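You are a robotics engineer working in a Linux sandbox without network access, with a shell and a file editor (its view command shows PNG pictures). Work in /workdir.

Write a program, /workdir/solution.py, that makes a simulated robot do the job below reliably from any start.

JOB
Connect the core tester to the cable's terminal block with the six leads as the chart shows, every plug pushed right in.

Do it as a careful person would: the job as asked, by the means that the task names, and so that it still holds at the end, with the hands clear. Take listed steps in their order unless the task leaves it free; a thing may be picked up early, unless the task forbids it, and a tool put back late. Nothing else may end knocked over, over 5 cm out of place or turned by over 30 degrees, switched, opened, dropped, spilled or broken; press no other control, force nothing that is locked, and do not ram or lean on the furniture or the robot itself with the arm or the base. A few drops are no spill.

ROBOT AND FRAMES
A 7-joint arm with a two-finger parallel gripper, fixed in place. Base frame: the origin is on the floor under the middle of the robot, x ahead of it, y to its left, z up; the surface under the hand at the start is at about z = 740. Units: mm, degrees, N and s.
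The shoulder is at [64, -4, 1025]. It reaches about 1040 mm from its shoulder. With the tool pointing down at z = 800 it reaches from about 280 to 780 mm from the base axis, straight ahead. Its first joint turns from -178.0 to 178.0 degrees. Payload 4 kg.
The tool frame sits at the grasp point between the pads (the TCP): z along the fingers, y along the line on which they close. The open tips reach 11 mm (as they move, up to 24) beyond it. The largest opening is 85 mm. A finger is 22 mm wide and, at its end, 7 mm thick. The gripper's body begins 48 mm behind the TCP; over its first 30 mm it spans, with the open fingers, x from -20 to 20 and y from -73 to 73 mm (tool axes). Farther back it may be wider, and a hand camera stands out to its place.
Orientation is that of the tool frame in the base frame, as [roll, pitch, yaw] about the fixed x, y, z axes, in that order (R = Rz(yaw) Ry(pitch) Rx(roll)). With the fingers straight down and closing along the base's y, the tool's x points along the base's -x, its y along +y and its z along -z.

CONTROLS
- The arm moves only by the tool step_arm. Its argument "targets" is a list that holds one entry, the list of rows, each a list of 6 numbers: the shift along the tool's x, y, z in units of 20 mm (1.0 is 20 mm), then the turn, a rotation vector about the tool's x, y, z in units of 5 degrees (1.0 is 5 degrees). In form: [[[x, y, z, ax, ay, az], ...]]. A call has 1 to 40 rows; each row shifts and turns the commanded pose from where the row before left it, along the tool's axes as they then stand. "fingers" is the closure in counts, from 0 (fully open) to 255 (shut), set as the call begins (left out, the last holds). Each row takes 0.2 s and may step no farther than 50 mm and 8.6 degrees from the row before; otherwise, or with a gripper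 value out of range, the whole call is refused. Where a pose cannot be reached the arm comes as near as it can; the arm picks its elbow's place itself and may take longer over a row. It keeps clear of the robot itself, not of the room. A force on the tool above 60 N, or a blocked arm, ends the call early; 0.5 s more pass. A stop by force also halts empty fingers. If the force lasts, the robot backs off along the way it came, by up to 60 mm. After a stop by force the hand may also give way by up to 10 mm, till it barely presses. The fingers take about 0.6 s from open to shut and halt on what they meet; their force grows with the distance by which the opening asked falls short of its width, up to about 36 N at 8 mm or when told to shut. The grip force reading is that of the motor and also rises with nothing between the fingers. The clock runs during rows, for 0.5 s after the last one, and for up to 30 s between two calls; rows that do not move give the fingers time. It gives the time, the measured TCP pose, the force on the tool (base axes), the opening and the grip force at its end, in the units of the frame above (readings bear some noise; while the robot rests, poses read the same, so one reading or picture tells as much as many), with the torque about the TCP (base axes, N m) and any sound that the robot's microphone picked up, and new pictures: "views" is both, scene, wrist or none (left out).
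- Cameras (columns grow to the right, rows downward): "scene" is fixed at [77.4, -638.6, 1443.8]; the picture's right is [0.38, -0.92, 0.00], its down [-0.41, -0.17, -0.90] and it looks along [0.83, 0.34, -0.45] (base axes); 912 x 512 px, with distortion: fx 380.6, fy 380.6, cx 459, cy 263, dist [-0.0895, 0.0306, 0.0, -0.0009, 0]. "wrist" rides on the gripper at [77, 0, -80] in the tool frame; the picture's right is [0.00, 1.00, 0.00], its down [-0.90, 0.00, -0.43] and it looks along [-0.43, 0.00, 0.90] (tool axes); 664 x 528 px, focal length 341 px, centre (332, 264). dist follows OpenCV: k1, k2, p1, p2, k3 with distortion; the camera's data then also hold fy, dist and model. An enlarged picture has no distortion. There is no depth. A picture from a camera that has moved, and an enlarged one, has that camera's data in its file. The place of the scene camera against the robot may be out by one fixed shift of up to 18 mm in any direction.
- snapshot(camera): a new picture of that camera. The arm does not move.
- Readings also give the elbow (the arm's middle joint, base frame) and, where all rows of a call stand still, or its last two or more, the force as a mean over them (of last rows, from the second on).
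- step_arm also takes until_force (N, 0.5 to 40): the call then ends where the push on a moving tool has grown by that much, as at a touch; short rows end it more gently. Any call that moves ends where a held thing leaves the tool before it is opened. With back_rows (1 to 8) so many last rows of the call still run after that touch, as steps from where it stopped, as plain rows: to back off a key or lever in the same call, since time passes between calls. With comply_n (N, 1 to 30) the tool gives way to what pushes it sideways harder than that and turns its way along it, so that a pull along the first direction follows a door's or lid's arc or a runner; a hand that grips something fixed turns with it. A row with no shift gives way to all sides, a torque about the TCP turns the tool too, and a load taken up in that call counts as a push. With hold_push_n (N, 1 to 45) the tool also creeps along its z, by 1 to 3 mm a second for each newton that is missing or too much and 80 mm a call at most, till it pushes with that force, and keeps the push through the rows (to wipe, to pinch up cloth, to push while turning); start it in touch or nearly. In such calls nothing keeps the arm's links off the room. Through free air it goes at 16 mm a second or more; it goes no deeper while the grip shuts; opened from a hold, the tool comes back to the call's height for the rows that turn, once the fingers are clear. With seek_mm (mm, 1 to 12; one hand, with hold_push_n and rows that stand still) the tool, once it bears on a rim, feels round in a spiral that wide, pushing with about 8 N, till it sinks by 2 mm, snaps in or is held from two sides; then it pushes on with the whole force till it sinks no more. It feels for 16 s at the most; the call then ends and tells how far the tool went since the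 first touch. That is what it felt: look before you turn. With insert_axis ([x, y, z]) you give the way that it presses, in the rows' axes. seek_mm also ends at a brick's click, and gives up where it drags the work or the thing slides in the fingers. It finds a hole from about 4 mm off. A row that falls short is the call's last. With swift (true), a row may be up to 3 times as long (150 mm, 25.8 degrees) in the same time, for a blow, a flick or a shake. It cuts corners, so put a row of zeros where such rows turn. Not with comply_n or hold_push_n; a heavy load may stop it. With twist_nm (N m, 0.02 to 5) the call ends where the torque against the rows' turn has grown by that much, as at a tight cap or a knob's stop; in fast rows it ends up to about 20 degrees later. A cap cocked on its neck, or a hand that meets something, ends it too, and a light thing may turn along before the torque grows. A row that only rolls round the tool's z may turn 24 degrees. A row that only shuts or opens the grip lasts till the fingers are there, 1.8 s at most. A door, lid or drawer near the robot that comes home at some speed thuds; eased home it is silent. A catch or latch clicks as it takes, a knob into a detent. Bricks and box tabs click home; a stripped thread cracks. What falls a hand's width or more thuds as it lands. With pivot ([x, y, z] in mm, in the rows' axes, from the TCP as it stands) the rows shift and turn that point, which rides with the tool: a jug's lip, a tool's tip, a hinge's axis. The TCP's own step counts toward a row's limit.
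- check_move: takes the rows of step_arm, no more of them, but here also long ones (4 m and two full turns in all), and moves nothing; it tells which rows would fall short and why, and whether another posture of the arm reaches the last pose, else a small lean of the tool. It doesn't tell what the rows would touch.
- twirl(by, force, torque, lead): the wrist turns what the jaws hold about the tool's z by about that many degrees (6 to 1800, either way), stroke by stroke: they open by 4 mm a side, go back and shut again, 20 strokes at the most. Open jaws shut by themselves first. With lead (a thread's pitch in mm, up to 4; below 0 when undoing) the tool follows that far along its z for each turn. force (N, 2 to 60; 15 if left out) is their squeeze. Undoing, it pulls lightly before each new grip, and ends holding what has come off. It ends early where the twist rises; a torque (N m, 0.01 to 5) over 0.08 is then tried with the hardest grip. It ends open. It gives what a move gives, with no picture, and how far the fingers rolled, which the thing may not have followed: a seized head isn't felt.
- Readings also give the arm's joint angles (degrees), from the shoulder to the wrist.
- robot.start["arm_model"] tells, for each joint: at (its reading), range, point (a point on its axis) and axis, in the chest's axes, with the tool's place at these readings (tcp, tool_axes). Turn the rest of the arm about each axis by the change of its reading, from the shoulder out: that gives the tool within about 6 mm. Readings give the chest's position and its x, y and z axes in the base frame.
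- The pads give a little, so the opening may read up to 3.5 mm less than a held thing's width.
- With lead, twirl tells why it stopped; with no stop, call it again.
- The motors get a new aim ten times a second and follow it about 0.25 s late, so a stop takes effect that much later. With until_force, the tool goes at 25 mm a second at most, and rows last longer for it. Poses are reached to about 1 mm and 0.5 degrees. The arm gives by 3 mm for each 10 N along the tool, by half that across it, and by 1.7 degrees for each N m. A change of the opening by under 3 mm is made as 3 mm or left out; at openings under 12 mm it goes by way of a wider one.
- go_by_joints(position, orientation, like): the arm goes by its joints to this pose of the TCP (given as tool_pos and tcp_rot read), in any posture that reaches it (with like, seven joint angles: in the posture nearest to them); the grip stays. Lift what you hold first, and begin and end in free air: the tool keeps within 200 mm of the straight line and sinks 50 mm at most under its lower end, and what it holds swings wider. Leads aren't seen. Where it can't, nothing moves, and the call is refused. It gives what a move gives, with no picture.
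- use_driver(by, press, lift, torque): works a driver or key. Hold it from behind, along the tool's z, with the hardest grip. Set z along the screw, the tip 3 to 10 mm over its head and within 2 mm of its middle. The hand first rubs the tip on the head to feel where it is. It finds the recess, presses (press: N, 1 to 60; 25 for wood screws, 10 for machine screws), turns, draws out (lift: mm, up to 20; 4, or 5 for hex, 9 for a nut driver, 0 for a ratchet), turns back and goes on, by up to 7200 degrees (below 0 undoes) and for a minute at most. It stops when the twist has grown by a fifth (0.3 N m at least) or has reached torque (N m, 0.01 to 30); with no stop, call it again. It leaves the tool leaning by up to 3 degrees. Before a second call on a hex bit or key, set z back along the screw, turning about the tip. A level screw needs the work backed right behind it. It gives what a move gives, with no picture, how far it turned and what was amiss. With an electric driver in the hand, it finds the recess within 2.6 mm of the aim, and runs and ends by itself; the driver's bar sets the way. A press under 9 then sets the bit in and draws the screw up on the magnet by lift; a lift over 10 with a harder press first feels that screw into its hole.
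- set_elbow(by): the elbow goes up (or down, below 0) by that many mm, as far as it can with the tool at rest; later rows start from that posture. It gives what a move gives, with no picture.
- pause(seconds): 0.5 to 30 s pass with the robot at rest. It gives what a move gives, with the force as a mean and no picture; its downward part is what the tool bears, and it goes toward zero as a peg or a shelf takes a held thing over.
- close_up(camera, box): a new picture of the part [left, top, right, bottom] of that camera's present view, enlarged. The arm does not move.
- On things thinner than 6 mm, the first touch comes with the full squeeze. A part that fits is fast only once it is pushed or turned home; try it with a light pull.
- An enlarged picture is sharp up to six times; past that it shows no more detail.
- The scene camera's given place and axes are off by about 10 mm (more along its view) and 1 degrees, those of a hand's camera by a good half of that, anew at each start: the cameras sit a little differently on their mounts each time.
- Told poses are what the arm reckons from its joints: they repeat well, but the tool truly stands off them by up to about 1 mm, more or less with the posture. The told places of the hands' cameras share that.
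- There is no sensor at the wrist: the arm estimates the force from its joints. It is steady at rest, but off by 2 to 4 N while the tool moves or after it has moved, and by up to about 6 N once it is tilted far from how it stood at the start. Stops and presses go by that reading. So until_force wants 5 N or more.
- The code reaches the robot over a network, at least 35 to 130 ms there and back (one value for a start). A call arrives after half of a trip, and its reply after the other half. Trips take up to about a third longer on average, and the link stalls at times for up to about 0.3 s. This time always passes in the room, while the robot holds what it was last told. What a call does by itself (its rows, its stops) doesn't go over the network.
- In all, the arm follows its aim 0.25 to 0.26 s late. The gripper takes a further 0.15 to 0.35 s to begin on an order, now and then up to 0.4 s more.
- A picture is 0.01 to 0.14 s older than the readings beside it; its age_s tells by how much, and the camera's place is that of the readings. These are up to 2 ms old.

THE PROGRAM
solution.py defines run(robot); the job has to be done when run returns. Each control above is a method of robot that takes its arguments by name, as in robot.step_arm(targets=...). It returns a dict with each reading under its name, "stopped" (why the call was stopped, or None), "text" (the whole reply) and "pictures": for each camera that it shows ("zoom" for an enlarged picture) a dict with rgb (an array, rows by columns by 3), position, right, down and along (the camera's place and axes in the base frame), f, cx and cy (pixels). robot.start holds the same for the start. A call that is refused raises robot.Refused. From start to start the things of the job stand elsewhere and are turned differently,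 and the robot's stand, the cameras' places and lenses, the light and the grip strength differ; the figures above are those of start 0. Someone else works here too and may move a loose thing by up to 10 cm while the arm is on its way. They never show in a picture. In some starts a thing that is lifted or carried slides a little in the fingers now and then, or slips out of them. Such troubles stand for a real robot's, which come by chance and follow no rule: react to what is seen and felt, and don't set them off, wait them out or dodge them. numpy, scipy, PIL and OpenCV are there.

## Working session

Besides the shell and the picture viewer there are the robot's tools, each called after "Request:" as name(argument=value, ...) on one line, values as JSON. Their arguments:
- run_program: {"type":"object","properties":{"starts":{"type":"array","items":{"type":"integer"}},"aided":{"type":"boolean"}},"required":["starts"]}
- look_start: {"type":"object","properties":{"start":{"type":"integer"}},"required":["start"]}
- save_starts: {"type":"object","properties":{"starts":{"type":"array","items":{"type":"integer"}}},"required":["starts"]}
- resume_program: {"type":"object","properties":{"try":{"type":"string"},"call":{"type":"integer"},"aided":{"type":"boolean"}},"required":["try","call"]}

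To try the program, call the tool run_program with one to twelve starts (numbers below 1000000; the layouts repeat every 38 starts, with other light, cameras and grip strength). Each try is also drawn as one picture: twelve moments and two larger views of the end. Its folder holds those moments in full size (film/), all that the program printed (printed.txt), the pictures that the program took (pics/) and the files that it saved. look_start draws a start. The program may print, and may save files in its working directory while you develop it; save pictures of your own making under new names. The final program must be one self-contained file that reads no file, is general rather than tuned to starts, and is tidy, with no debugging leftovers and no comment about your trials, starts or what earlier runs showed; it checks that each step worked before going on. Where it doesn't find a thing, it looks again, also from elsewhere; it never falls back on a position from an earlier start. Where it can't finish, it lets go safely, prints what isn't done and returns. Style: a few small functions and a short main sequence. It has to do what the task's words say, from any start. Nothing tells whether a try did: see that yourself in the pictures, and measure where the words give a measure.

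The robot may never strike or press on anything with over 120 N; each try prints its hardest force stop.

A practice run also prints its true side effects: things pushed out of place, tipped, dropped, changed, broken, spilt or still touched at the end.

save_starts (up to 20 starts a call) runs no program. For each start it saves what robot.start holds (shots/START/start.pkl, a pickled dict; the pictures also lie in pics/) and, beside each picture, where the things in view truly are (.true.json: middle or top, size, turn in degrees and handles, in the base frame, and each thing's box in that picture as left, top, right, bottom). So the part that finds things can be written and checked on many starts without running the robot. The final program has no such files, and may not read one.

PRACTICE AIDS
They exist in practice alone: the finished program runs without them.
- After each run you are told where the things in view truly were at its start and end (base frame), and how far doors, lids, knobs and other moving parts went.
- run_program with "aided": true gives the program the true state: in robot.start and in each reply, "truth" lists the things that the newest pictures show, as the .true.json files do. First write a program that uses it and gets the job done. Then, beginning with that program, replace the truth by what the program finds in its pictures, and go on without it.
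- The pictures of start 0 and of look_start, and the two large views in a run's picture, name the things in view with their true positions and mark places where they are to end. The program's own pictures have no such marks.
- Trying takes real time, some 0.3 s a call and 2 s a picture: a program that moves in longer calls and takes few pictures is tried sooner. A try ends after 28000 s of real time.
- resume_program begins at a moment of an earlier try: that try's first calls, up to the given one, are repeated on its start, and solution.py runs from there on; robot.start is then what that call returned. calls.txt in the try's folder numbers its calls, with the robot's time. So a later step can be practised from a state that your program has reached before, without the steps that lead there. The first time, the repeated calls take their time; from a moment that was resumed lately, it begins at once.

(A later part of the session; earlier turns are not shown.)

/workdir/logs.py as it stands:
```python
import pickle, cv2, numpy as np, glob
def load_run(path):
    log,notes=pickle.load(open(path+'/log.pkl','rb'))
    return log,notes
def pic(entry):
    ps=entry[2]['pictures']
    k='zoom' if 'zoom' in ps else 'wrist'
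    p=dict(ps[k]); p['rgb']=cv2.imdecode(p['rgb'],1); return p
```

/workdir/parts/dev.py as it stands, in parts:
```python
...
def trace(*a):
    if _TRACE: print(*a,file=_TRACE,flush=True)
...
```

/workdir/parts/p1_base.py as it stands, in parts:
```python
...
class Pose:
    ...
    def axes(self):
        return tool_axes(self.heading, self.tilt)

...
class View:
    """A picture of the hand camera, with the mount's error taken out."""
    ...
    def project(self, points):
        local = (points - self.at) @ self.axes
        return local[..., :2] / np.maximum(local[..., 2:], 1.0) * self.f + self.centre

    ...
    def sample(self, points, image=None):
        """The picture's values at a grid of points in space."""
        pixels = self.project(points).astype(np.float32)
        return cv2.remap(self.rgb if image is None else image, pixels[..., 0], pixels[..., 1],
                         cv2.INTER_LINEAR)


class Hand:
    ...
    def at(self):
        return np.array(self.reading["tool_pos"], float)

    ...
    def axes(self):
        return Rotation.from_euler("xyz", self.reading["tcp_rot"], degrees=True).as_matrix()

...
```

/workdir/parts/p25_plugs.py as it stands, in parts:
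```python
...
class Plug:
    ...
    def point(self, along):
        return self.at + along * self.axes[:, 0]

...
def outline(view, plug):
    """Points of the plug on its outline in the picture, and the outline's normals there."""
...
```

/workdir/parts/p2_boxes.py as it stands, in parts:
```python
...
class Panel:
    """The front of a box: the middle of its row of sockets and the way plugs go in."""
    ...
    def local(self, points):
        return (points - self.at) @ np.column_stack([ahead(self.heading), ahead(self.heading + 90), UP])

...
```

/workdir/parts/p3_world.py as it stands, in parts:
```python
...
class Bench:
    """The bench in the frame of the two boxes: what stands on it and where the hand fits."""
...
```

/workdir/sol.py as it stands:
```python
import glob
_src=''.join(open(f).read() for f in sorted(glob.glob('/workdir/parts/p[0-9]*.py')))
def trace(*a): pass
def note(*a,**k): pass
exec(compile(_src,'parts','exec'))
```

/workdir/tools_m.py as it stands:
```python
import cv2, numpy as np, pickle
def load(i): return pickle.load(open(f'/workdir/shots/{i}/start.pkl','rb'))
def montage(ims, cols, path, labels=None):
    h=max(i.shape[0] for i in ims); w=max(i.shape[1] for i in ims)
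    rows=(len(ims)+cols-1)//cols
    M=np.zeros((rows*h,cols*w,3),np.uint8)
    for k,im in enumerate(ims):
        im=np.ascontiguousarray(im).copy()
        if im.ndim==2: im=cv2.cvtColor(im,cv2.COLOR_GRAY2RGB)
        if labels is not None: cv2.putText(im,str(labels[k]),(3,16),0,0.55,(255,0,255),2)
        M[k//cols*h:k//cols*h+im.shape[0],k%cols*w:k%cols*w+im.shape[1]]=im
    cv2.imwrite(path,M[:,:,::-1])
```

View /workdir/runs/012_start4/film.png

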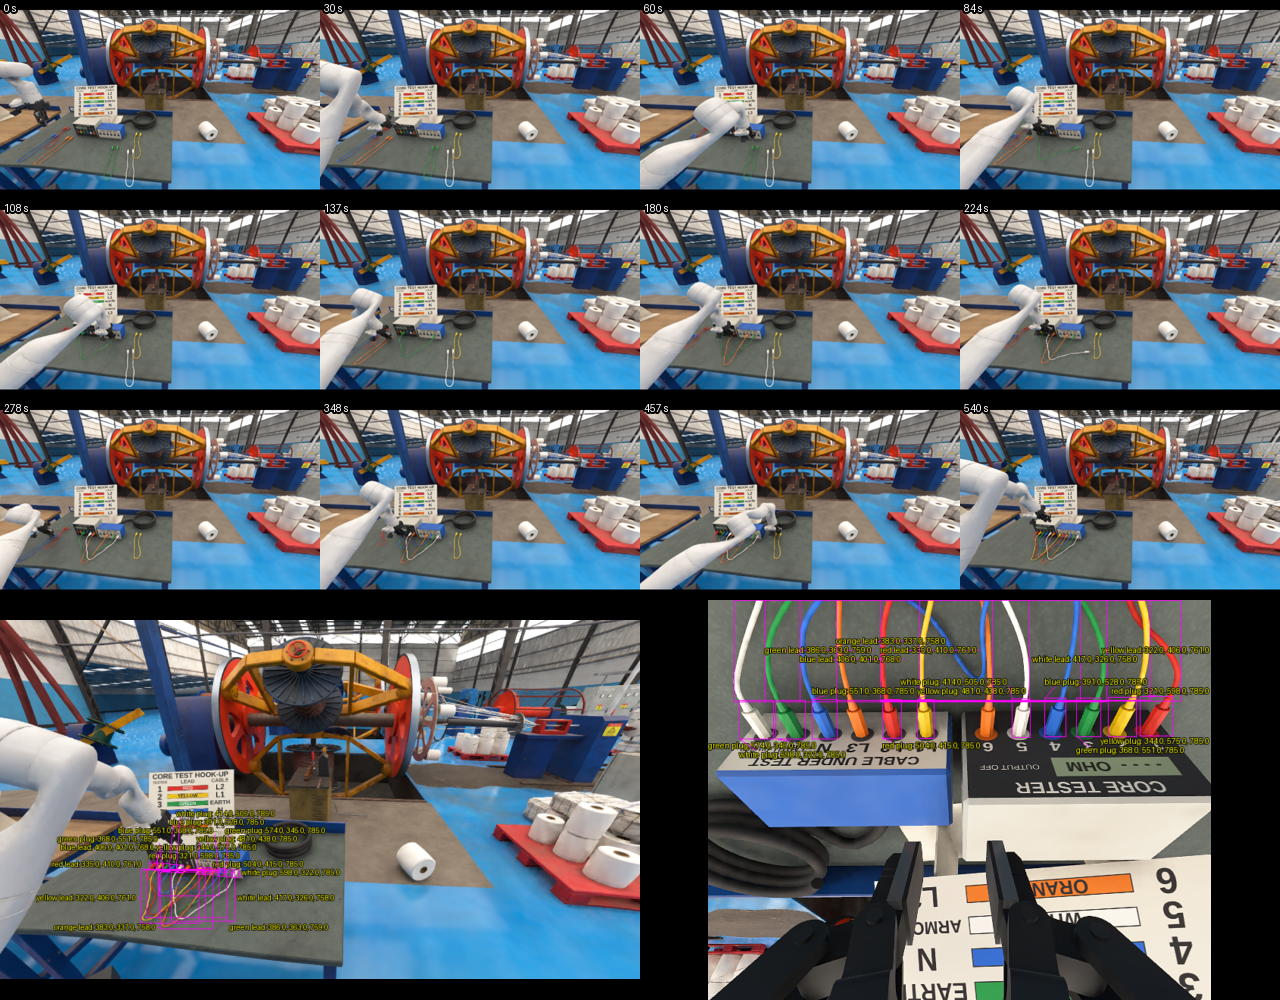

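```bash
cd /workdir; for s in 2 4 9; do echo == $s; grep -E "^(next|FAILED|tow|no tow)|seat" runs/012_start$s/trace.txt | awk '/seat/{printf " |%s",substr($0,9); next} {printf "\n%s",$0}' | cut -c1-150 | head -24; echo; done; grep -n -A32 "^connect" runs/012_start4/trace.txt | sed -n 1,34p | cut -c1-190
```

```text
== 2

next orange [-141.  127.    8.] -2 t 51.0 |[-9.4  0.  -0.2] 0.83
next orange [-139.  171.    7.] 54 t 84.6 |[-10.8   0.4  -0. ] 0.95
next green [ -49. -227.    7.] -10 t 119.5 |[-9.9 -0.  -0.2] 0.92
next green [ -72. -246.    7.] -65 t 152.3
FAILED green held
next green [ -84. -221.    7.] -75 t 170.0 |[-10.5   0.2  -0.2] 0.77
next white [ -89. -333.    7.] 6 t 206.2 |[-10.2  -0.1  -0.2] 0.9
next white [-107. -328.    7.] -78 t 239.5 |[-10.9  -0.1  -0.2] 0.89
next blue [-54. 393.   7.] -18 t 274.1 |[-9.5  0.2 -0.1] 0.87
next blue [-116.  284.    7.] 76 t 309.9
tow blue [-116.  284.    7.] by [-133.  196.    2.] to [-235.  118.   51.]
next blue [-208.  204.    7.] 80 t 330.1 |[-10.2   0.4  -0. ] 0.94
next yellow [  76. -436.    7.] 27 t 370.3 |[-10.3   0.1  -0.1] 0.89
next yellow [ -71. -245.    7.] -57 t 411.1
tow yellow [ -71. -245.    7.] by [ -95. -205.    2.] to [-186. -154.   51.]
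next yellow [-164. -196.    7.] -66 t 428.8 |[-9.6 -0.1 -0.2] 0.84
next red [ 71. 253.   7.] -1 t 460.7
tow red [ 71. 253.   7.] by [ -1. 284.   2.] to [-118.  344.   53.]
next red [-13. 383.   7.] 40 t 476.6 |[-10.8  -0.1  -0.1] 0.84
next red [  4. 239.   7.] 58 t 524.3
no tow for red
next red [  4. 239.   7.] 58 t 524.3
no tow for red

== 4

next green [-103. -182.    7.] 14 t 57.4 |[-9.4 -0.1 -0.2] 0.93
next green [ -98. -222.    7.] -60 t 94.7 |[-10.4  -0.2  -0.1] 0.82
next orange [-48. 239.   7.] -8 t 129.9 |[-10.7  -0.1  -0.1] 0.84
next orange [-57. 268.   7.] 60 t 161.2 |[-9.7  0.1 -0.1] 0.9
next white [-124. -317.    7.] 17 t 196.7 |[-9.7 -0.  -0.1] 0.92
next white [-129. -317.    7.] -77 t 233.2 |[-9.8 -0.1 -0.2] 0.84
next blue [-31. 440.   7.] -2 t 270.2 |[-10.9   0.1  -0. ] 0.82
next blue [-95. 322.   7.] 81 t 312.0
tow blue [-95. 322.   7.] by [-105.  221.    2.] to [-185.  143.   51.]
next blue [-163.  245.    7.] 70 t 331.3 |[-10.5   0.1  -0.2] 0.88
next red [ 73. 381.   7.] -1 t 367.4 |[-10.3   0.1  -0.2] 0.81
next red [-123.  226.    7.] 41 t 414.9 |[-10.8   0.2  -0.1] 0.94
next yellow [  75. -327.    7.] -2 t 450.1 |[-10.5  -0.1  -0.1] 0.96
next yellow [ -56. -231.    7.] -58 t 490.4
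tow yellow [ -56. -231.    7.] by [ -79. -192.    2.] to [-163. -151.   52.]
next yellow [-147. -193.    7.] -77 t 507.8 |[-10.2   0.2  -0.3] 0.81

== 9

next orange [-115.  199.    7.] -28 t 55.0 |[-10.1   0.3  -0. ] 0.86
next orange [-107.  240.    7.] 61 t 88.9 |[-10.7   0.2  -0.2] 0.87
next white [  -5. -336.    7.] -22 t 130.1 |[-9.9  0.2 -0.1] 0.89
next white [ -75. -336.    7.] -52 t 163.1 |[-10.8   0.3  -0.2] 0.88
next red [ 42. 328.   7.] -10 t 199.4 |[-11.8   0.4  -0. ] 0.79
next red [ 12. 332.   7.] 49 t 236.0 |[-10.7   0.4  -0.1] 0.94
next blue [-72. 204.   7.] 46 t 274.0
FAILED blue not held
next green [-143. -190.    7.] 13 t 285.0
tow green [-143. -190.    7.] by [-196. -203.    2.] to [-262. -128.   51.]
next green [-207. -114.    7.] 13 t 301.3 |[-10.4   0.5  -0.1] 0.95
next green [-154. -197.    7.] -53 t 332.4 |[-9.6  0.7 -0.1] 0.87
next blue [-73. 205.   6.] 45 t 369.2
FAILED blue not held
next blue [-59. 468.   7.] 48 t 371.9 |[-10.2   0.5  -0.1] 0.91
next blue [-79. 204.   7.] 41 t 412.9
tow blue [-79. 204.   7.] by [-236.   28.    2.] to [-211. -107.   51.]
next blue [-178.  108.    7.] 71 t 432.7
tow blue [-178.  108.    7.] by [-198.   56.    2.] to [-209.   -7.   51.]
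next blue [-187.   45.    7.] 69 t 453.0
tow blue [-187.   45.    7.] by [-227. -103.    2.] to [-211. -182.   51.]
next blue [-223.  -25.    7.] 96 t 474.0
tow blue [-223.  -25.    7.] by [-220. -111.    2.] to [-286. -178.   51.]

39:connect green 0
40-      #46 t66.8 n6 [500.9, 228.1, 832.3] [-179.9, 14.8, -121.5] F [-0.3, -0.7, -0.1] w 13.6 J [-17, 55, -67, 106, -117, -48, -18]
41-      #47 t71.2 n19 [337.3, 521.7, 803.4] [-180.0, 14.9, -135.0] F [-0.4, -0.5, 1.8] w 13.6 J [36, 57, -52, 90, -113, -52, -67]
42-      #48 t72.2 n2 [338.9, 522.0, 805.8] [-180.0, 15.0, -135.0] F [-1.3, -0.1, 1.3] w 13.6 J [36, 57, -53, 90, -114, -53, -67]
43-   held [ 0.5 -0.3 -0.5] h 0.3 p -0.0 r 18 fit 0.63 tip [-8.2 -0.2  0.4]
44-   hole 0.22 right -0.3 down 0.4
45-      #50 t73.3 n2 [340.2, 523.7, 805.1] [-180.0, 14.9, -135.0] F [1.4, -1.0, 0.4] w 13.6 J [36, 58, -54, 89, -113, -54, -67]
46-      #51 t74.2 n2 [339.6, 522.7, 806.4] [180.0, 14.9, -135.5] F [1.1, -0.6, 2.5] w 13.6 J [36, 57, -53, 89, -113, -54, -67]
47-      #52 t75.2 n2 [339.4, 522.6, 805.0] [-180.0, 14.9, -135.4] F [-0.3, 0.7, 1.1] w 13.6 J [36, 57, -53, 89, -113, -54, -68]
48-      #53 t76.2 n2 [339.1, 524.1, 805.9] [-179.9, 14.4, -135.4] F [-0.3, 0.3, -0.1] w 13.6 J [36, 58, -54, 88, -114, -54, -67]
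49-      #54 t77.2 n2 [341.9, 525.5, 806.3] [-179.9, 14.4, -135.4] F [0.1, -0.5, 2.2] w 13.6 J [36, 58, -54, 88, -114, -54, -66]
50-      #55 t78.1 n2 [343.5, 527.3, 805.3] [-179.9, 14.4, -135.4] F [0.7, -0.1, 1.1] w 13.6 J [36, 58, -54, 87, -114, -55, -66]
51-   at [-1.4 -0.  -0.6]
52-      #56 t79.9 n6 [349.4, 532.6, 805.4] [-179.8, 14.3, -135.0] F [-1.0, -3.4, -1.6] w 13.6 J [36, 59, -54, 86, -114, -55, -64]
53-   in [ 6.5 -0.2 -0.6]
54-   held [ 0.4 -0.2 -0.4] h -0.4 p 0.4 r 22 fit 0.65 tip [ 6.8 -0.4 -0.8]
55-   push 6.5 0.0
56-      #58 t81.3 n4 [353.1, 536.1, 805.3] [-179.8, 14.3, -135.0] F [-1.0, -4.2, 0.0] w 13.6 J [36, 59, -54, 84, -114, -56, -63]
57-   push 11.5 0.6
58-      #59 t82.7 n4 [354.9, 538.0, 805.4] [-179.7, 14.0, -135.0] F [-6.2, -9.2, 2.6] w 13.6 J [36, 60, -54, 83, -115, -56, -62]
59-   push 14.0 7.8
60-      #60 t83.9 n3 [357.3, 540.5, 805.3] [-179.8, 13.9, -135.0] F [-5.9, -8.4, 1.8] w 13.6 J [37, 60, -54, 82, -115, -57, -62]
61-   push 17.5 7.0
62-      #61 t85.1 n3 [358.4, 541.7, 805.6] [-179.7, 13.9, -135.0] F [-7.3, -13.4, 2.2] w 13.6 J [37, 60, -54, 82, -115, -57, -61] heard: snap
63-   push 19.1 11.5
64-      #62 t86.0 n2 [358.4, 541.6, 805.5] [-179.8, 14.1, -135.0] F [-2.9, -6.4, -0.3] w 13.6 J [37, 60, -54, 82, -115, -56, -62]
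65-      #63 t88.2 n4 [358.4, 541.6, 805.5] [-179.8, 14.1, -135.1] F [0.4, -1.1, 0.4] w 22.1 J [37, 60, -54, 82, -115, -56, -62]
66-      #64 t89.6 n4 [353.2, 536.4, 845.2] [-179.9, 14.6, -135.1] F [0.7, -0.7, 1.1] w 22.4 J [36, 56, -56, 83, -118, -59, -60]
67-   seat [-9.4 -0.1 -0.2] 0.93
68-      #66 t90.7 n2 [353.0, 536.2, 870.8] [-179.9, 14.6, -135.1] F [-0.7, 0.3, 3.2] w 22.4 J [35, 54, -57, 82, -120, -62, -58]
69-      #67 t93.7 n12 [528.1, 204.9, 996.4] [-179.8, -0.3, -134.7] F [-0.5, -0.6, -0.2] w 30.1 J [-9, 47, -71, 74, -136, -88, -11]
70-      #68 t94.7 n2 [526.7, 203.4, 995.3] [179.9, 0.0, -135.0] F [-0.5, -0.4, 0.0] w 30.1 J [-10, 47, -71, 75, -136, -87, -12]
71-   sees [('white', -124.0, -318.0, 17, np.float64(0.95)), ('green', -98.0, -222.0, -60, np.float64(0.92)), ('white', -113.0, -354.0, 16, np.float64(0.9))]
--
```

```bash
cd /workdir; cat > vw.py <<'E'
import sys
from logs import *
from tools_m import montage
import sol
from sol import *
def load(run):
    d=glob.glob(f'/workdir/runs/{run}')[0]
    log,notes=load_run(d)
    b=[kw for i,t,kw in notes if t=='bench'][0]
    bench=Bench(*[Panel(np.array(a),h) for a,h in b['panels']])
    return log,notes,bench,b['mount']
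def top(view,bench,scale=2.0):
    u=np.arange(170,-330,-scale); v=np.arange(580,-580,-scale)
    P=bench.frame.point(u[:,None],v[None],4.0)
    im=view.sample(P); im[(P-view.at)@view.axes[:,2]<10]=0
    return im
def tops(run,lo=0,hi=9999,cols=3,path='/workdir/tmp/m.png',raw=False):
    log,notes,bench,mount=load(run); ims=[];lab=[]
    for i,t,kw in notes:
        if t in('sight','end') and lo<=i<=hi:
            v=View(pic(log[i]),mount)
            if raw or v.at[2]>950:
                ims.append(cv2.resize(v.rgb[:400],(500,301)) if raw else top(v,bench)); lab.append(f"#{i} t{log[i-1][2].get('time_s')}")
    montage(ims,cols,path,lab)
def draw(view,p,col,im):
    pts,_=outline(view,p)
    for q in view.project(p.at+pts@p.axes.T): cv2.circle(im,(int(q[0]*4),int(q[1]*4)),8,col,-1,cv2.LINE_AA,2)
def zooms(run,tag,lo=0,hi=9999,cols=4,n=12,path='/workdir/tmp/m.png',w=400):
    log,notes,bench,mount=load(run); ims=[];lab=[]
    for i,t,kw in notes:
        if t==tag and lo<=i<=hi:
            v=View(pic(log[i]),mount); im=v.rgb.copy()
            draw(v,Plug(**kw['best']),(255,0,255),im)
            q=v.project(kw['socket']['at']); cv2.drawMarker(im,(int(q[0]),int(q[1])),(0,255,255),0,14,1)
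            ims.append(cv2.resize(im,(w,int(w*528/664)),interpolation=cv2.INTER_AREA)); lab.append(f"#{i} {kw['best']['fit']:.2f}")
    montage(ims[:n],cols,path,lab)
E
python3 -c "
from vw import *
tops('012_start4',200,999)
zooms('012_start4','held',0,300,path='tmp/m2.png',n=8,w=480)"
```

```text
(no output)
```

View /workdir/tmp/m.png

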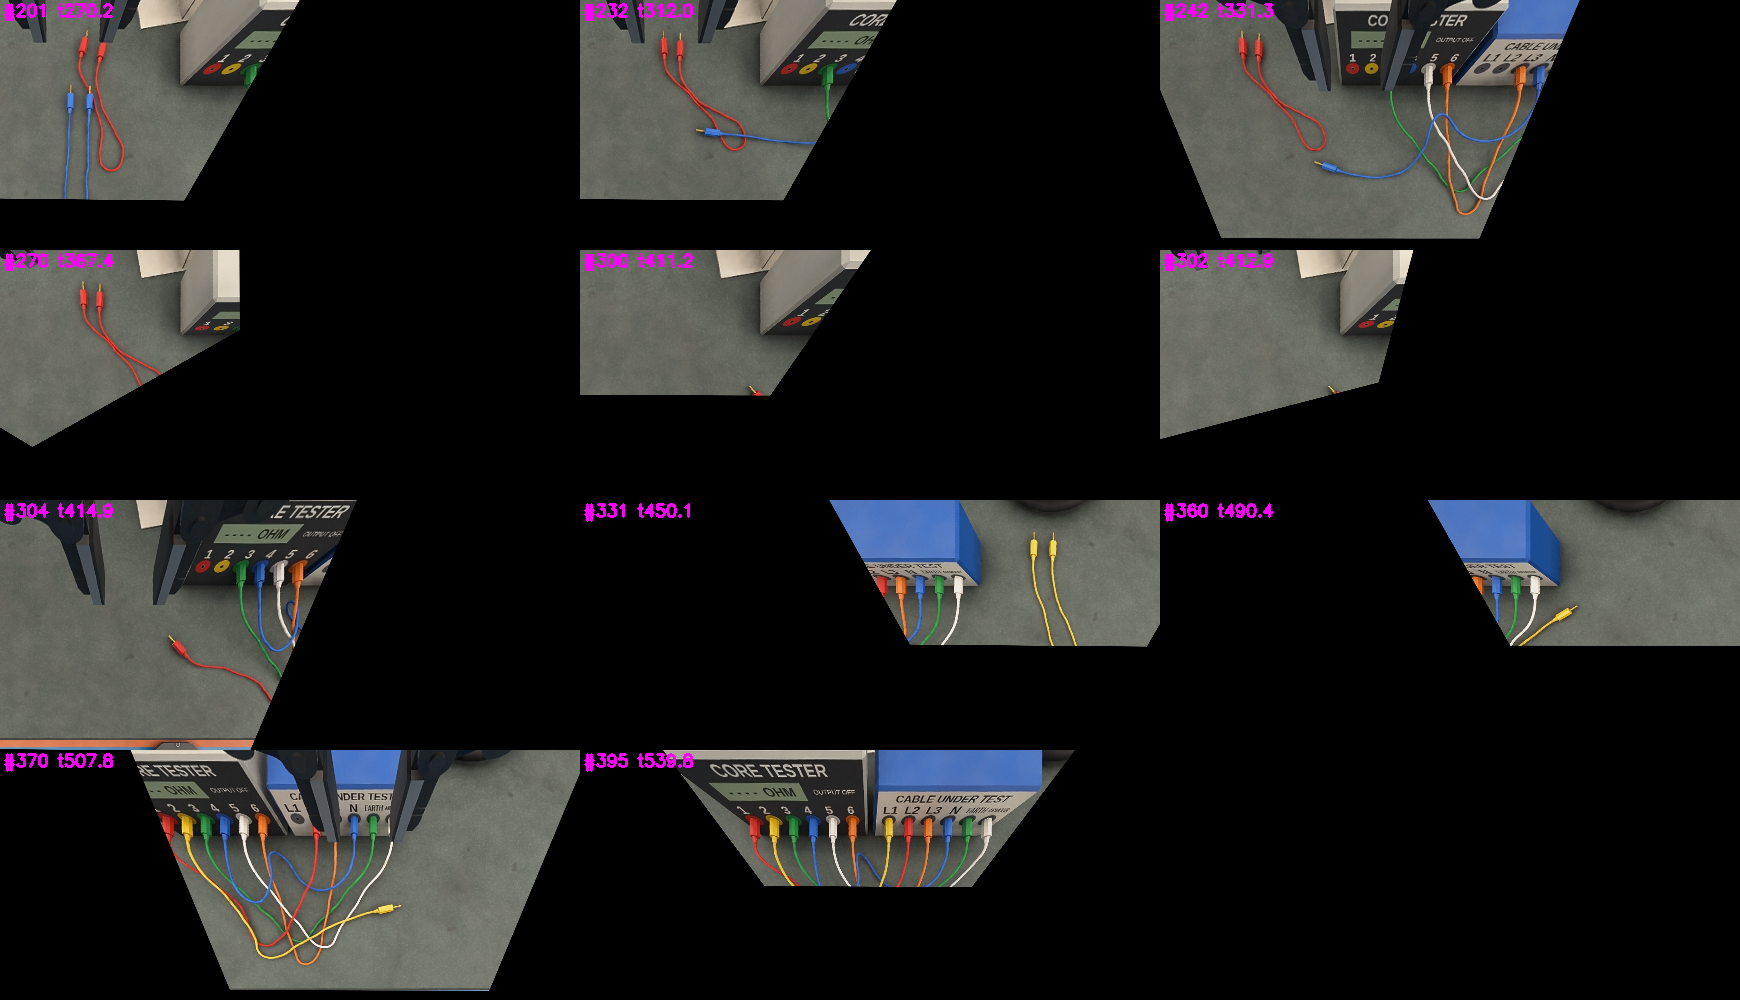

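View /workdir/tmp/m2.png

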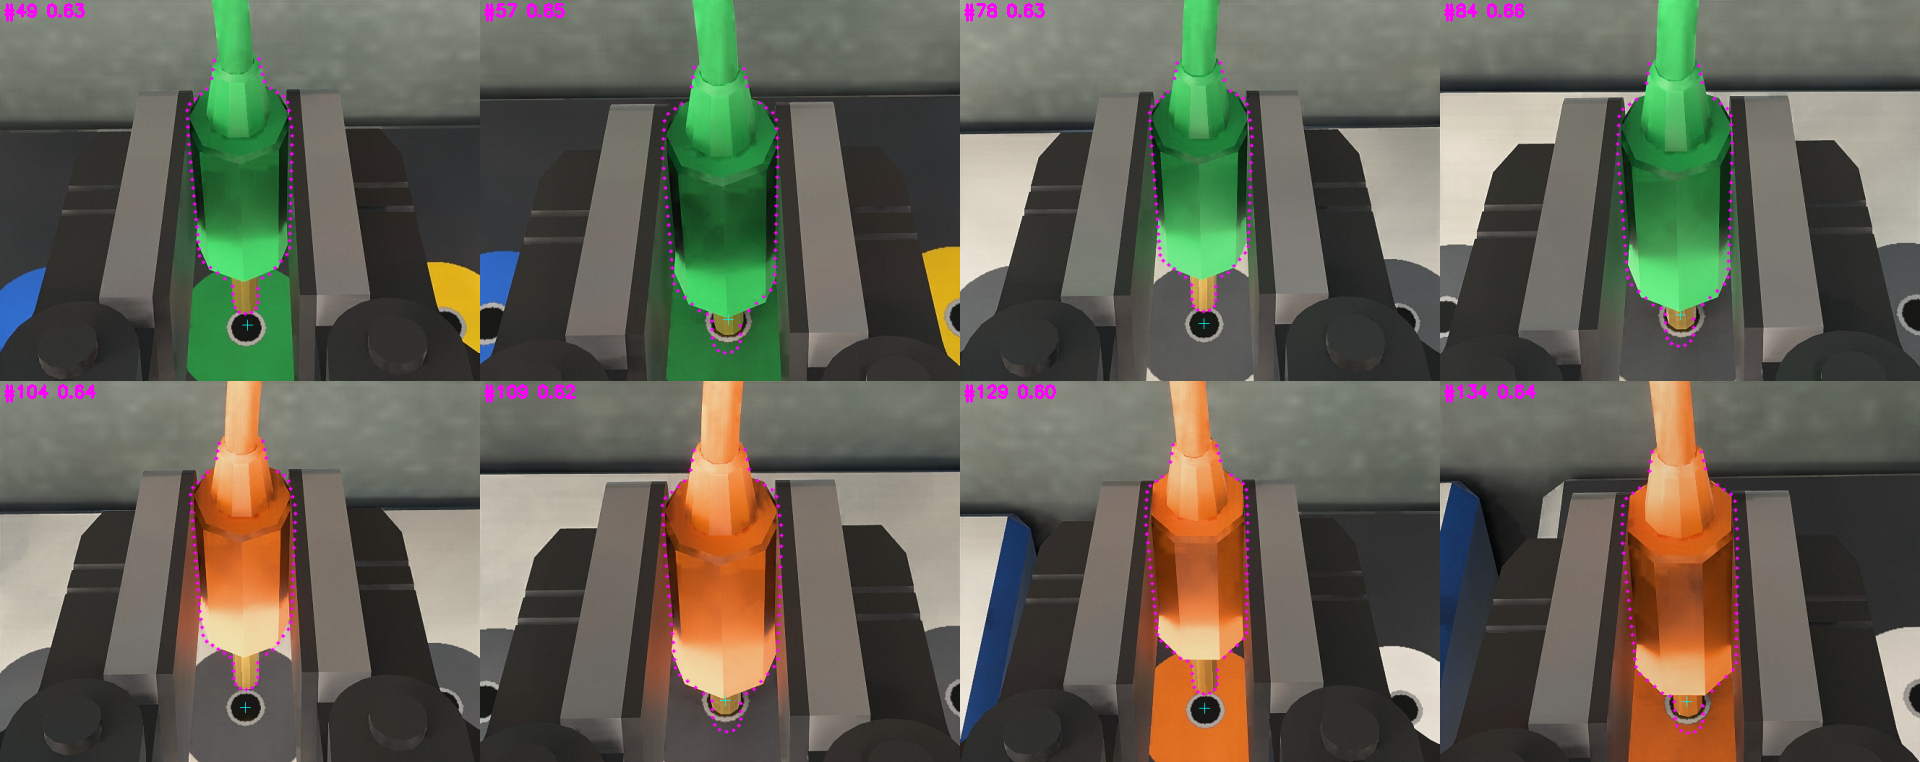

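```bash
cd /workdir; python3 -c "
from vw import *
tops('012_start9',130,999)
log,notes,bench,mount=load('012_start2')
ii=[i for i,t,k in notes if t in('sight','end')][-4:]
montage([pic(log[i])['rgb'][:400] for i in ii],2,'tmp/m2.png',ii)"; grep -E "^(next|FAILED|tow|no tow)|seat" runs/012_start9/trace.txt | tail -12 | cut -c1-120
```

```text
next blue [-178.  108.    7.] 71 t 432.7
tow blue [-178.  108.    7.] by [-198.   56.    2.] to [-209.   -7.   51.]
next blue [-187.   45.    7.] 69 t 453.0
tow blue [-187.   45.    7.] by [-227. -103.    2.] to [-211. -182.   51.]
next blue [-223.  -25.    7.] 96 t 474.0
tow blue [-223.  -25.    7.] by [-220. -111.    2.] to [-286. -178.   51.]
next blue [-289.  -93.    7.] 89 t 494.9
   seat [-10.1   0.5  -0.1] 0.89
next yellow [  83. -372.    7.] 10 t 533.8
   seat [-11.6   0.3  -0. ] 0.96
next yellow [ -72. -217.    6.] -50 t 576.1
   seat [-9.9  0.3 -0.1] 0.9
```

View /workdir/tmp/m.png

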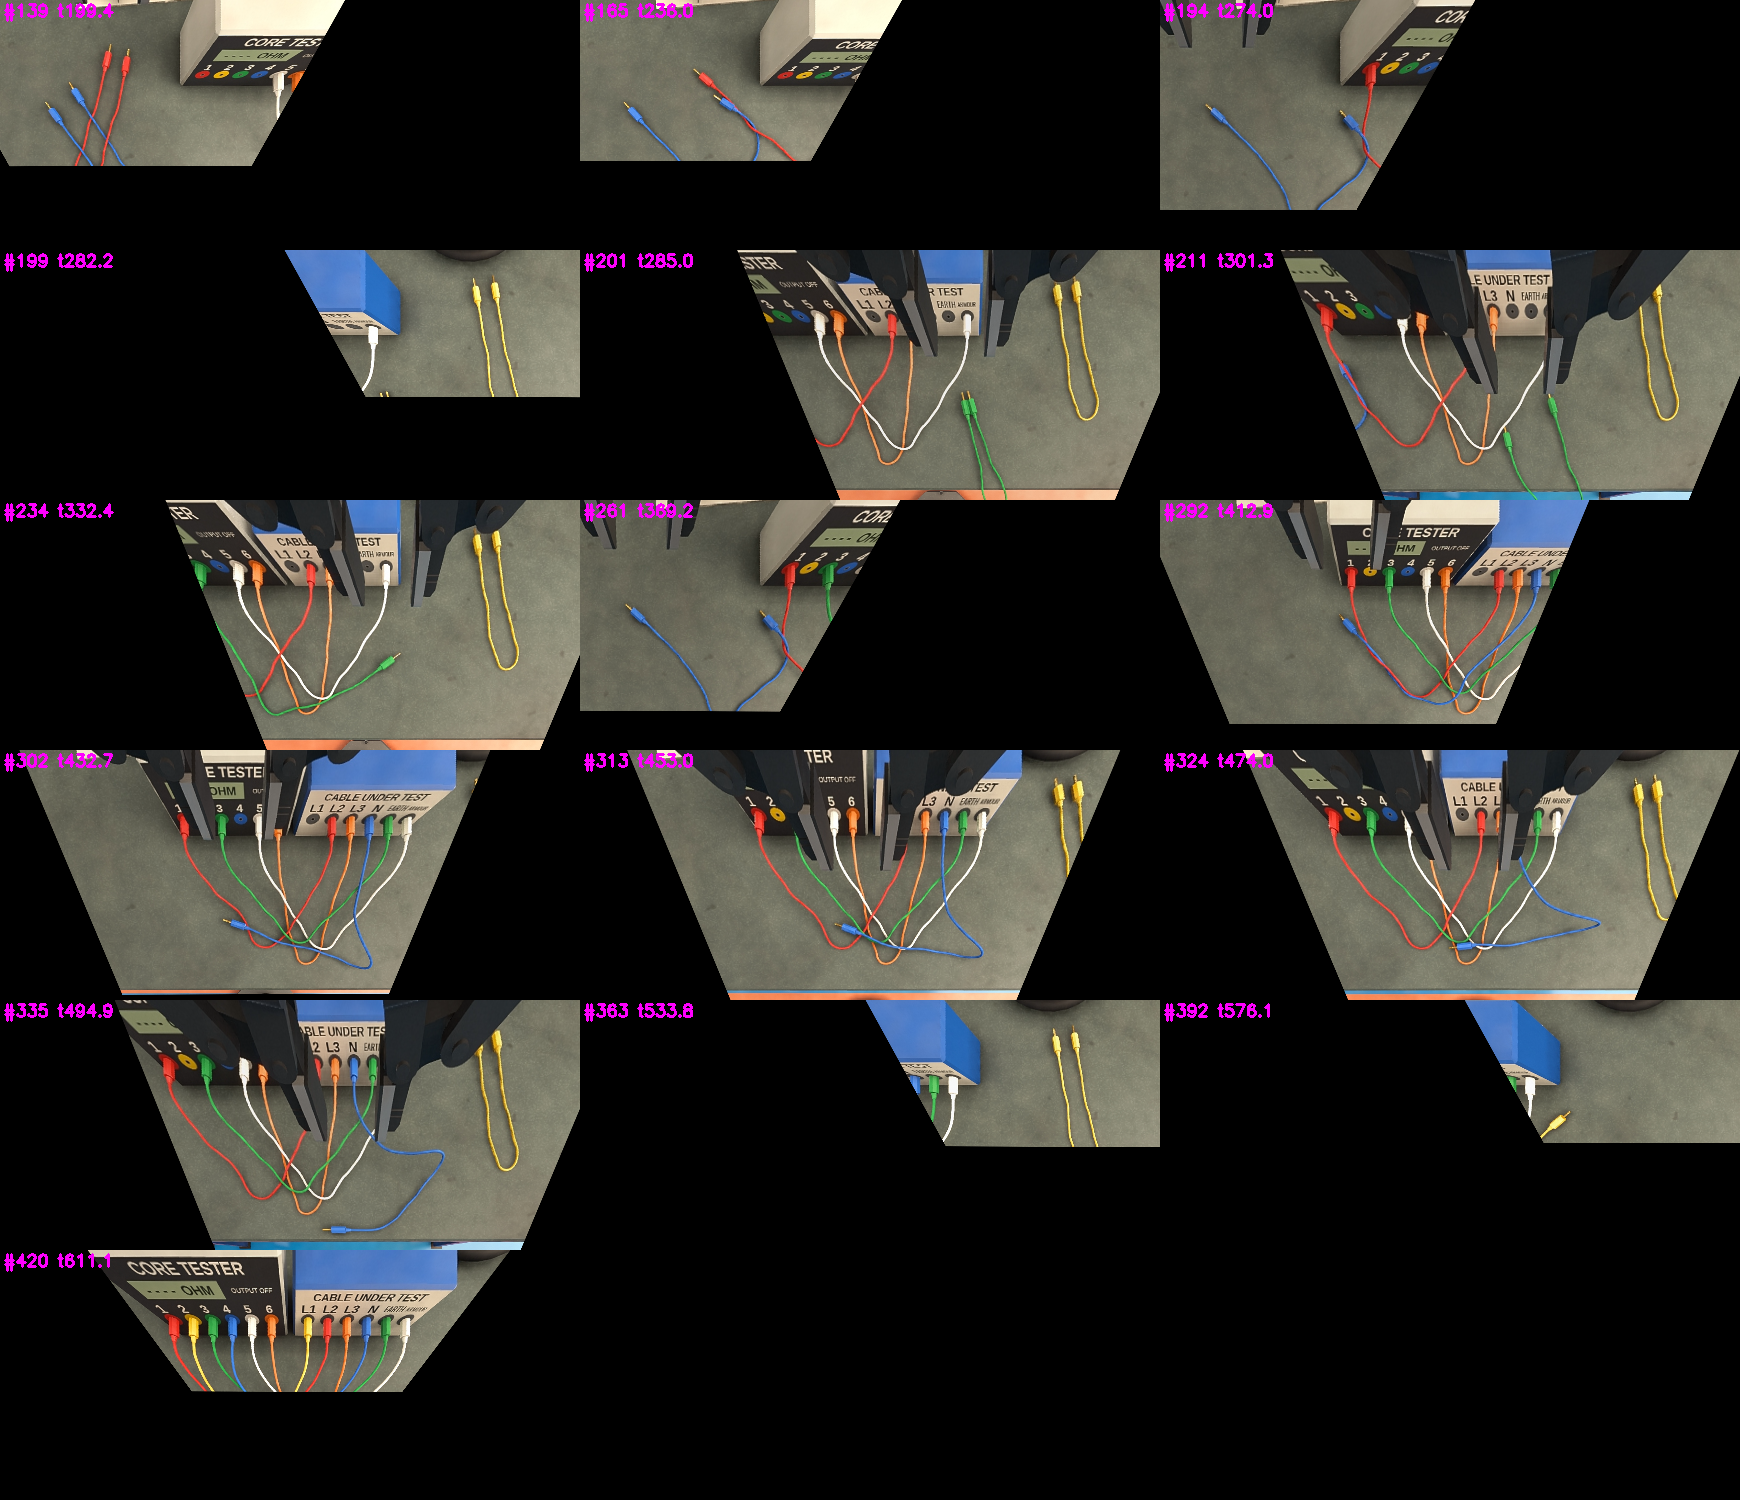

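View /workdir/tmp/m2.png

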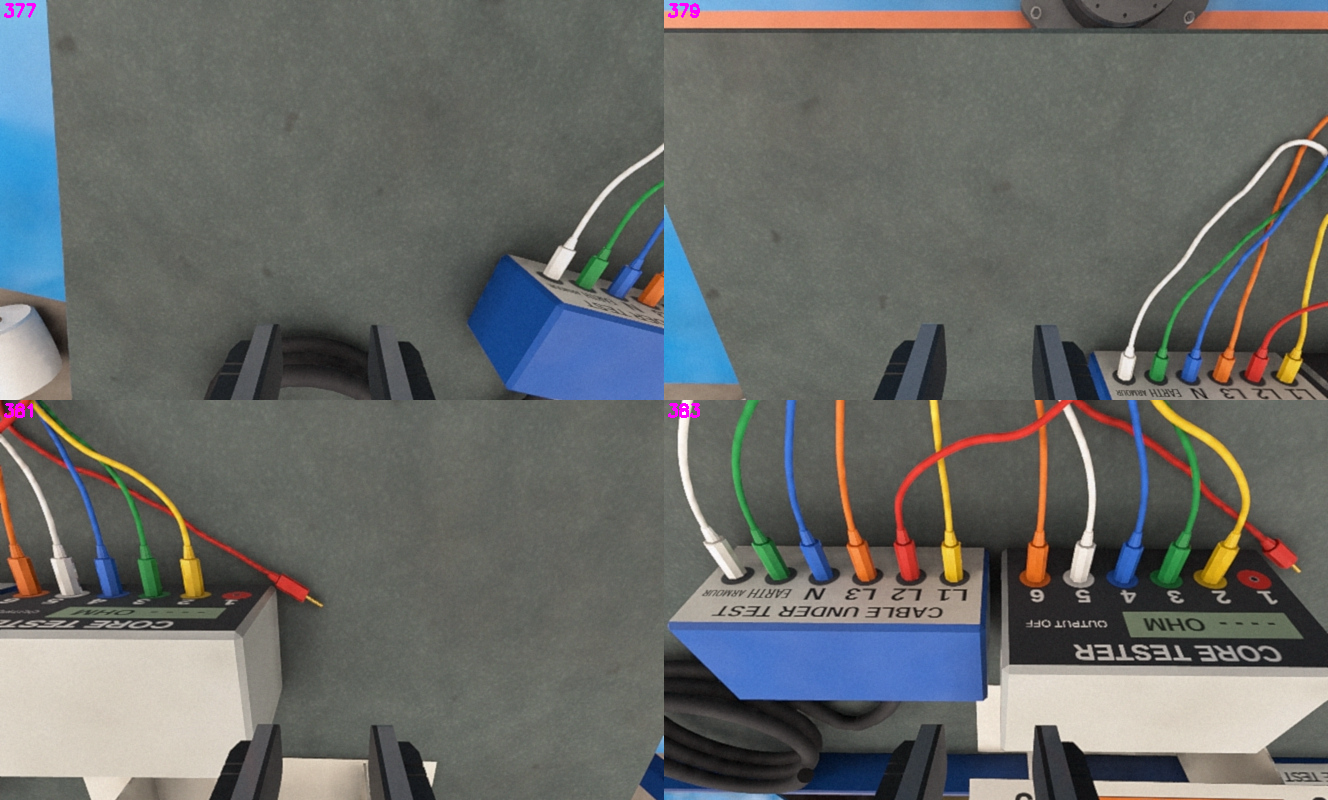

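```bash
cd /workdir; cat > ins.py <<'E'
import sys,re,glob
from vw import *
for d in sorted(glob.glob('/workdir/runs/'+sys.argv[1])):
    log,notes,bench,mount=load(d.split('/')[-1])
    T=[t for t in log[-1][2].get('truth',[]) if 'plug' in t['name']]
    print(d[-10:], 'truth u,z',[(t['name'][0],*(np.round(min([p.local(np.array(t['centre'])) for p in bench.panels],key=lambda l:abs(l[1])),1)[[0]]).tolist()) for t in sorted(T,key=lambda t:-bench.frame.local(np.array(t['centre']))[1])])
    txt=open(d+'/trace.txt').read()
    for blk in txt.split('\nconnect ')[1:]:
        blk=blk.split('\nnext')[0]
        out=blk.split('\n')[0].ljust(9)
        for l in blk.split('\n')[1:]:
            l=l.strip()
            if l.startswith('hole'): out+=' H'+','.join(l.split()[1::2])
            if l.startswith('at '): out+=' at'+re.sub(r'\s+',' ',l[3:])
            if l.startswith('push'): out+=' '+'/'.join(str(round(float(x))) if k else x for k,x in enumerate(l.split()[1:]))
            if 'heard' in l: out+=' *'+l.split('heard: ')[1][:8]
            if l.startswith('seat'): out+=' S'+l.split('[')[1].split()[0]
        print(out)
E
python3 ins.py '012_start[24]'; python3 ins.py 012_start9 | head -4; grep -A12 "^next green \[ -72" runs/012_start2/trace.txt | cut -c1-260
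```

```text
012_start2 truth u,z [('r', 4.4), ('y', -9.6), ('g', -9.6), ('b', -9.6), ('w', -9.5), ('y', -9.5), ('r', -10.5), ('b', -9.5), ('g', -10.5), ('w', -11.5)]
orange 1  H0.28,-0.4,0.7 at[-1.9 -0.2 -0.3] 6.9/0 12.6/-2 14.2/6 15.4/10 *snap 19.3/9 S-9.4
orange 0  H0.12,4.0,4.0 at[-1. 0.1 -0.2] 5.4/0 9.9/2 12.9/8 13.9/14 16.7/17 17.6/20 *snap 19.4/23 S-10.8
green 0   H0.1,-4.0,4.0 at[-1.8 0.4 -0.3] 6.2/0 11.4/3 14.1/8 15.4/13 *snap 19.2/9 S-9.9
green 1  
green 1   H0.25,-0.4,0.4 at[-1.5 -0.1 -0.2] 6.1/0 10.9/2 12.2/10 14.7/16 *snap 18.9/16 S-10.5
white 0   H0.51,-0.2,0.3 at[-1.6 0.4 -0.9] 6.1/0 11.9/4 13.9/9 *snap 18.4/10 S-10.2
white 1   H0.22,-0.2,0.5 at[-1.6 0. -0.2] 6.5/0 11.6/0 15.0/6 *snap 17.7/10 S-10.9
blue 1    H0.23,-0.3,0.8 at[-1.4 -0.3 0.3] 6.2/0 12.0/3 14.3/9 17.4/10 *snap 18.8/11 S-9.5
blue 0    H0.18,4.0,4.0 at[-1.8 -0.2 -0.3] 6.4/0 11.3/2 14.0/8 14.8/14 17.7/15 *snap 19.6/18 S-10.2
yellow 0  H0.13,4.0,4.0 at[-1.8 0.2 -0. ] 5.6/0 10.6/3 12.8/10 15.9/11 *snap 18.4/12 S-10.3
yellow 1  H0.23,0.0,-1.0 at[-1.4 -0.9 0.9] 6.7/0 11.9/2 15.0/9 17.4/6 *snap 19.6/8 S-9.6
red 1     H0.24,-0.3,0.7 at[-1.2 -0.1 0.6] 5.7/0 9.5/5 12.8/11 14.2/18 15.1/23 16.3/24 *snap 19.4/22 S-10.8
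012_start4 truth u,z [('r', -9.1), ('y', -9.1), ('g', -9.1), ('b', -9.2), ('w', -9.2), ('y', -9.4), ('r', -9.4), ('b', -9.3), ('g', -9.2), ('w', -8.5)]
green 0   H0.22,-0.3,0.4 at[-1.4 -0. -0.6] 6.5/0 11.5/1 14.0/8 17.5/7 *snap 19.1/12 S-9.4
green 1   H0.38,-0.3,0.7 at[-1.9 -0.5 0.3] 6.1/0 10.9/4 14.3/8 16.4/12 *snap 19.1/12 S-10.4
orange 1  H0.35,-0.1,0.8 at[-1.4 -0. -0.1] 6.2/0 11.0/1 13.6/8 *snap 17.4/10 S-10.7
orange 0  H0.15,-0.5,0.6 at[-2.2 0. 0.3] 6.7/0 11.3/1 14.4/8 15.5/12 *snap 19.5/10 S-9.7
white 0   H0.64,0.2,-0.6 at[-2. 0.1 -0.3] 6.1/0 11.2/2 14.1/10 14.8/14 *snap 18.9/13 S-9.7
white 1   H0.29,-0.1,0.8 at[-1.6 -0. -0.3] 5.8/0 11.6/1 14.4/9 16.8/10 *snap 19.1/12 S-9.8
blue 1    H0.34,-0.1,0.7 at[-1.7 -0.4 -0.1] 5.9/0 10.4/1 13.4/10 14.6/15 15.6/19 17.5/21 *snap 20.2/20 S-10.9
blue 0    H0.18,0.6,0.3 at[-1.4 0.2 0.1] 6.0/0 11.4/2 13.9/9 15.2/15 *snap 18.6/13 S-10.5
red 1     H0.39,0.1,0.6 at[-0.8 -0.3 0.7] 6.5/0 10.7/2 14.0/8 15.1/12 15.5/17 15.7/23 16.2/27 16.5/32 17.2/35 *snap 23.6/31 S-10.3
red 0     H0.21,-0.7,0.5 at[-1.1 0.3 0.3] 6.3/0 10.7/3 14.0/9 15.0/14 16.0/18 16.2/23 17.4/27 *snap 22.4/23 S-10.8
yellow 0  H0.15,-4.0,4.0 at[-1.5 1. 0.3] 6.1/0 10.5/3 13.8/10 14.8/16 15.4/20 15.8/23 19.6/19 *snap 21.4/25 S-10.5
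yellow 1  H0.37,-0.2,0.8 at[-2. 0.2 -0.2] 6.5/0 12.1/2 14.4/7 *snap 18.6/6 S-10.2
012_start9 truth u,z [('r', -10.0), ('y', -9.9), ('g', -9.1), ('b', -9.8), ('w', -9.7), ('y', -9.5), ('r', -10.9), ('b', -8.7), ('g', -9.3), ('w', -10.7)]
orange 1  H0.27,0.0,1.1 at[-1.4 0.1 0.1] 6.7/0 11.6/2 15.6/6 *snap 17.7/7 S-10.1
orange 0  H0.11,4.0,-4.0 at[-1. 0.2 0.3] 5.2/0 9.8/4 11.0/12 12.7/20 *snap 17.1/21 S-10.7
white 0   H0.63,-0.2,-0.4 at[-1.2 -0.4 -0.4] 5.8/0 11.5/2 15.4/5 *snap 17.6/7 S-9.9
next green [ -72. -246.    7.] -65 t 152.3
      #116 t155.6 n12 [488.9, -200.4, 847.9] [179.8, 15.2, 115.1] F [1.7, 1.0, 0.4] w 26.0 J [-50, 41, -49, 109, -120, -50, -98]
   sees [('green', -72.0, -246.0, -65, np.float64(0.94)), ('white', -89.0, -333.0, 5, np.float64(0.84))]
      #118 t157.1 n4 [482.2, -185.2, 784.3] [179.8, 15.2, 115.0] F [-0.3, 0.1, 0.6] w 26.0 J [-44, 46, -42, 114, -109, -43, -111]
      #119 t158.1 n2 [482.5, -184.3, 782.9] [179.8, 15.2, 115.0] F [0.3, -1.3, -1.3] w 26.0 J [-44, 46, -42, 114, -109, -43, -111]
      #120 t159.6 n5 [481.9, -184.1, 766.6] [179.8, 15.2, 115.0] F [1.3, 0.5, -3.0] w 26.0 J [-43, 48, -40, 114, -106, -41, -114]
      #121 t161.4 n4 [482.1, -184.3, 766.7] [-179.8, 14.8, 115.1] F [0.8, -1.7, -0.9] w 13.6 J [-43, 48, -40, 114, -107, -42, -113]
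connect green 1
      #122 t163.0 n6 [469.6, -157.7, 831.2] [-180.0, 14.9, 114.7] F [1.7, -0.8, -1.4] w 0.0 J [-45, 40, -48, 115, -117, -47, -108] stopped in row 6: the held thing left the tool; the commanded pose is now the measured one
      #123 t164.7 n4 [469.5, -157.5, 831.4] [-180.0, 14.9, 114.7] F [1.5, -0.3, -0.4] w 22.0 J [-45, 40, -48, 115, -117, -47, -108]
      #124 t166.1 n4 [465.2, -148.6, 870.1] [-180.0, 14.9, 114.7] F [2.1, 1.1, -0.5] w 22.0 J [-47, 35, -52, 114, -124, -51, -102]
FAILED green held
      #125 t167.0 n2 [465.2, -148.5, 869.7] [-180.0, 14.9, 114.7] F [2.2, 1.1, -0.6] w 22.0 J [-47, 35, -52, 114, -124, -51, -102]
```

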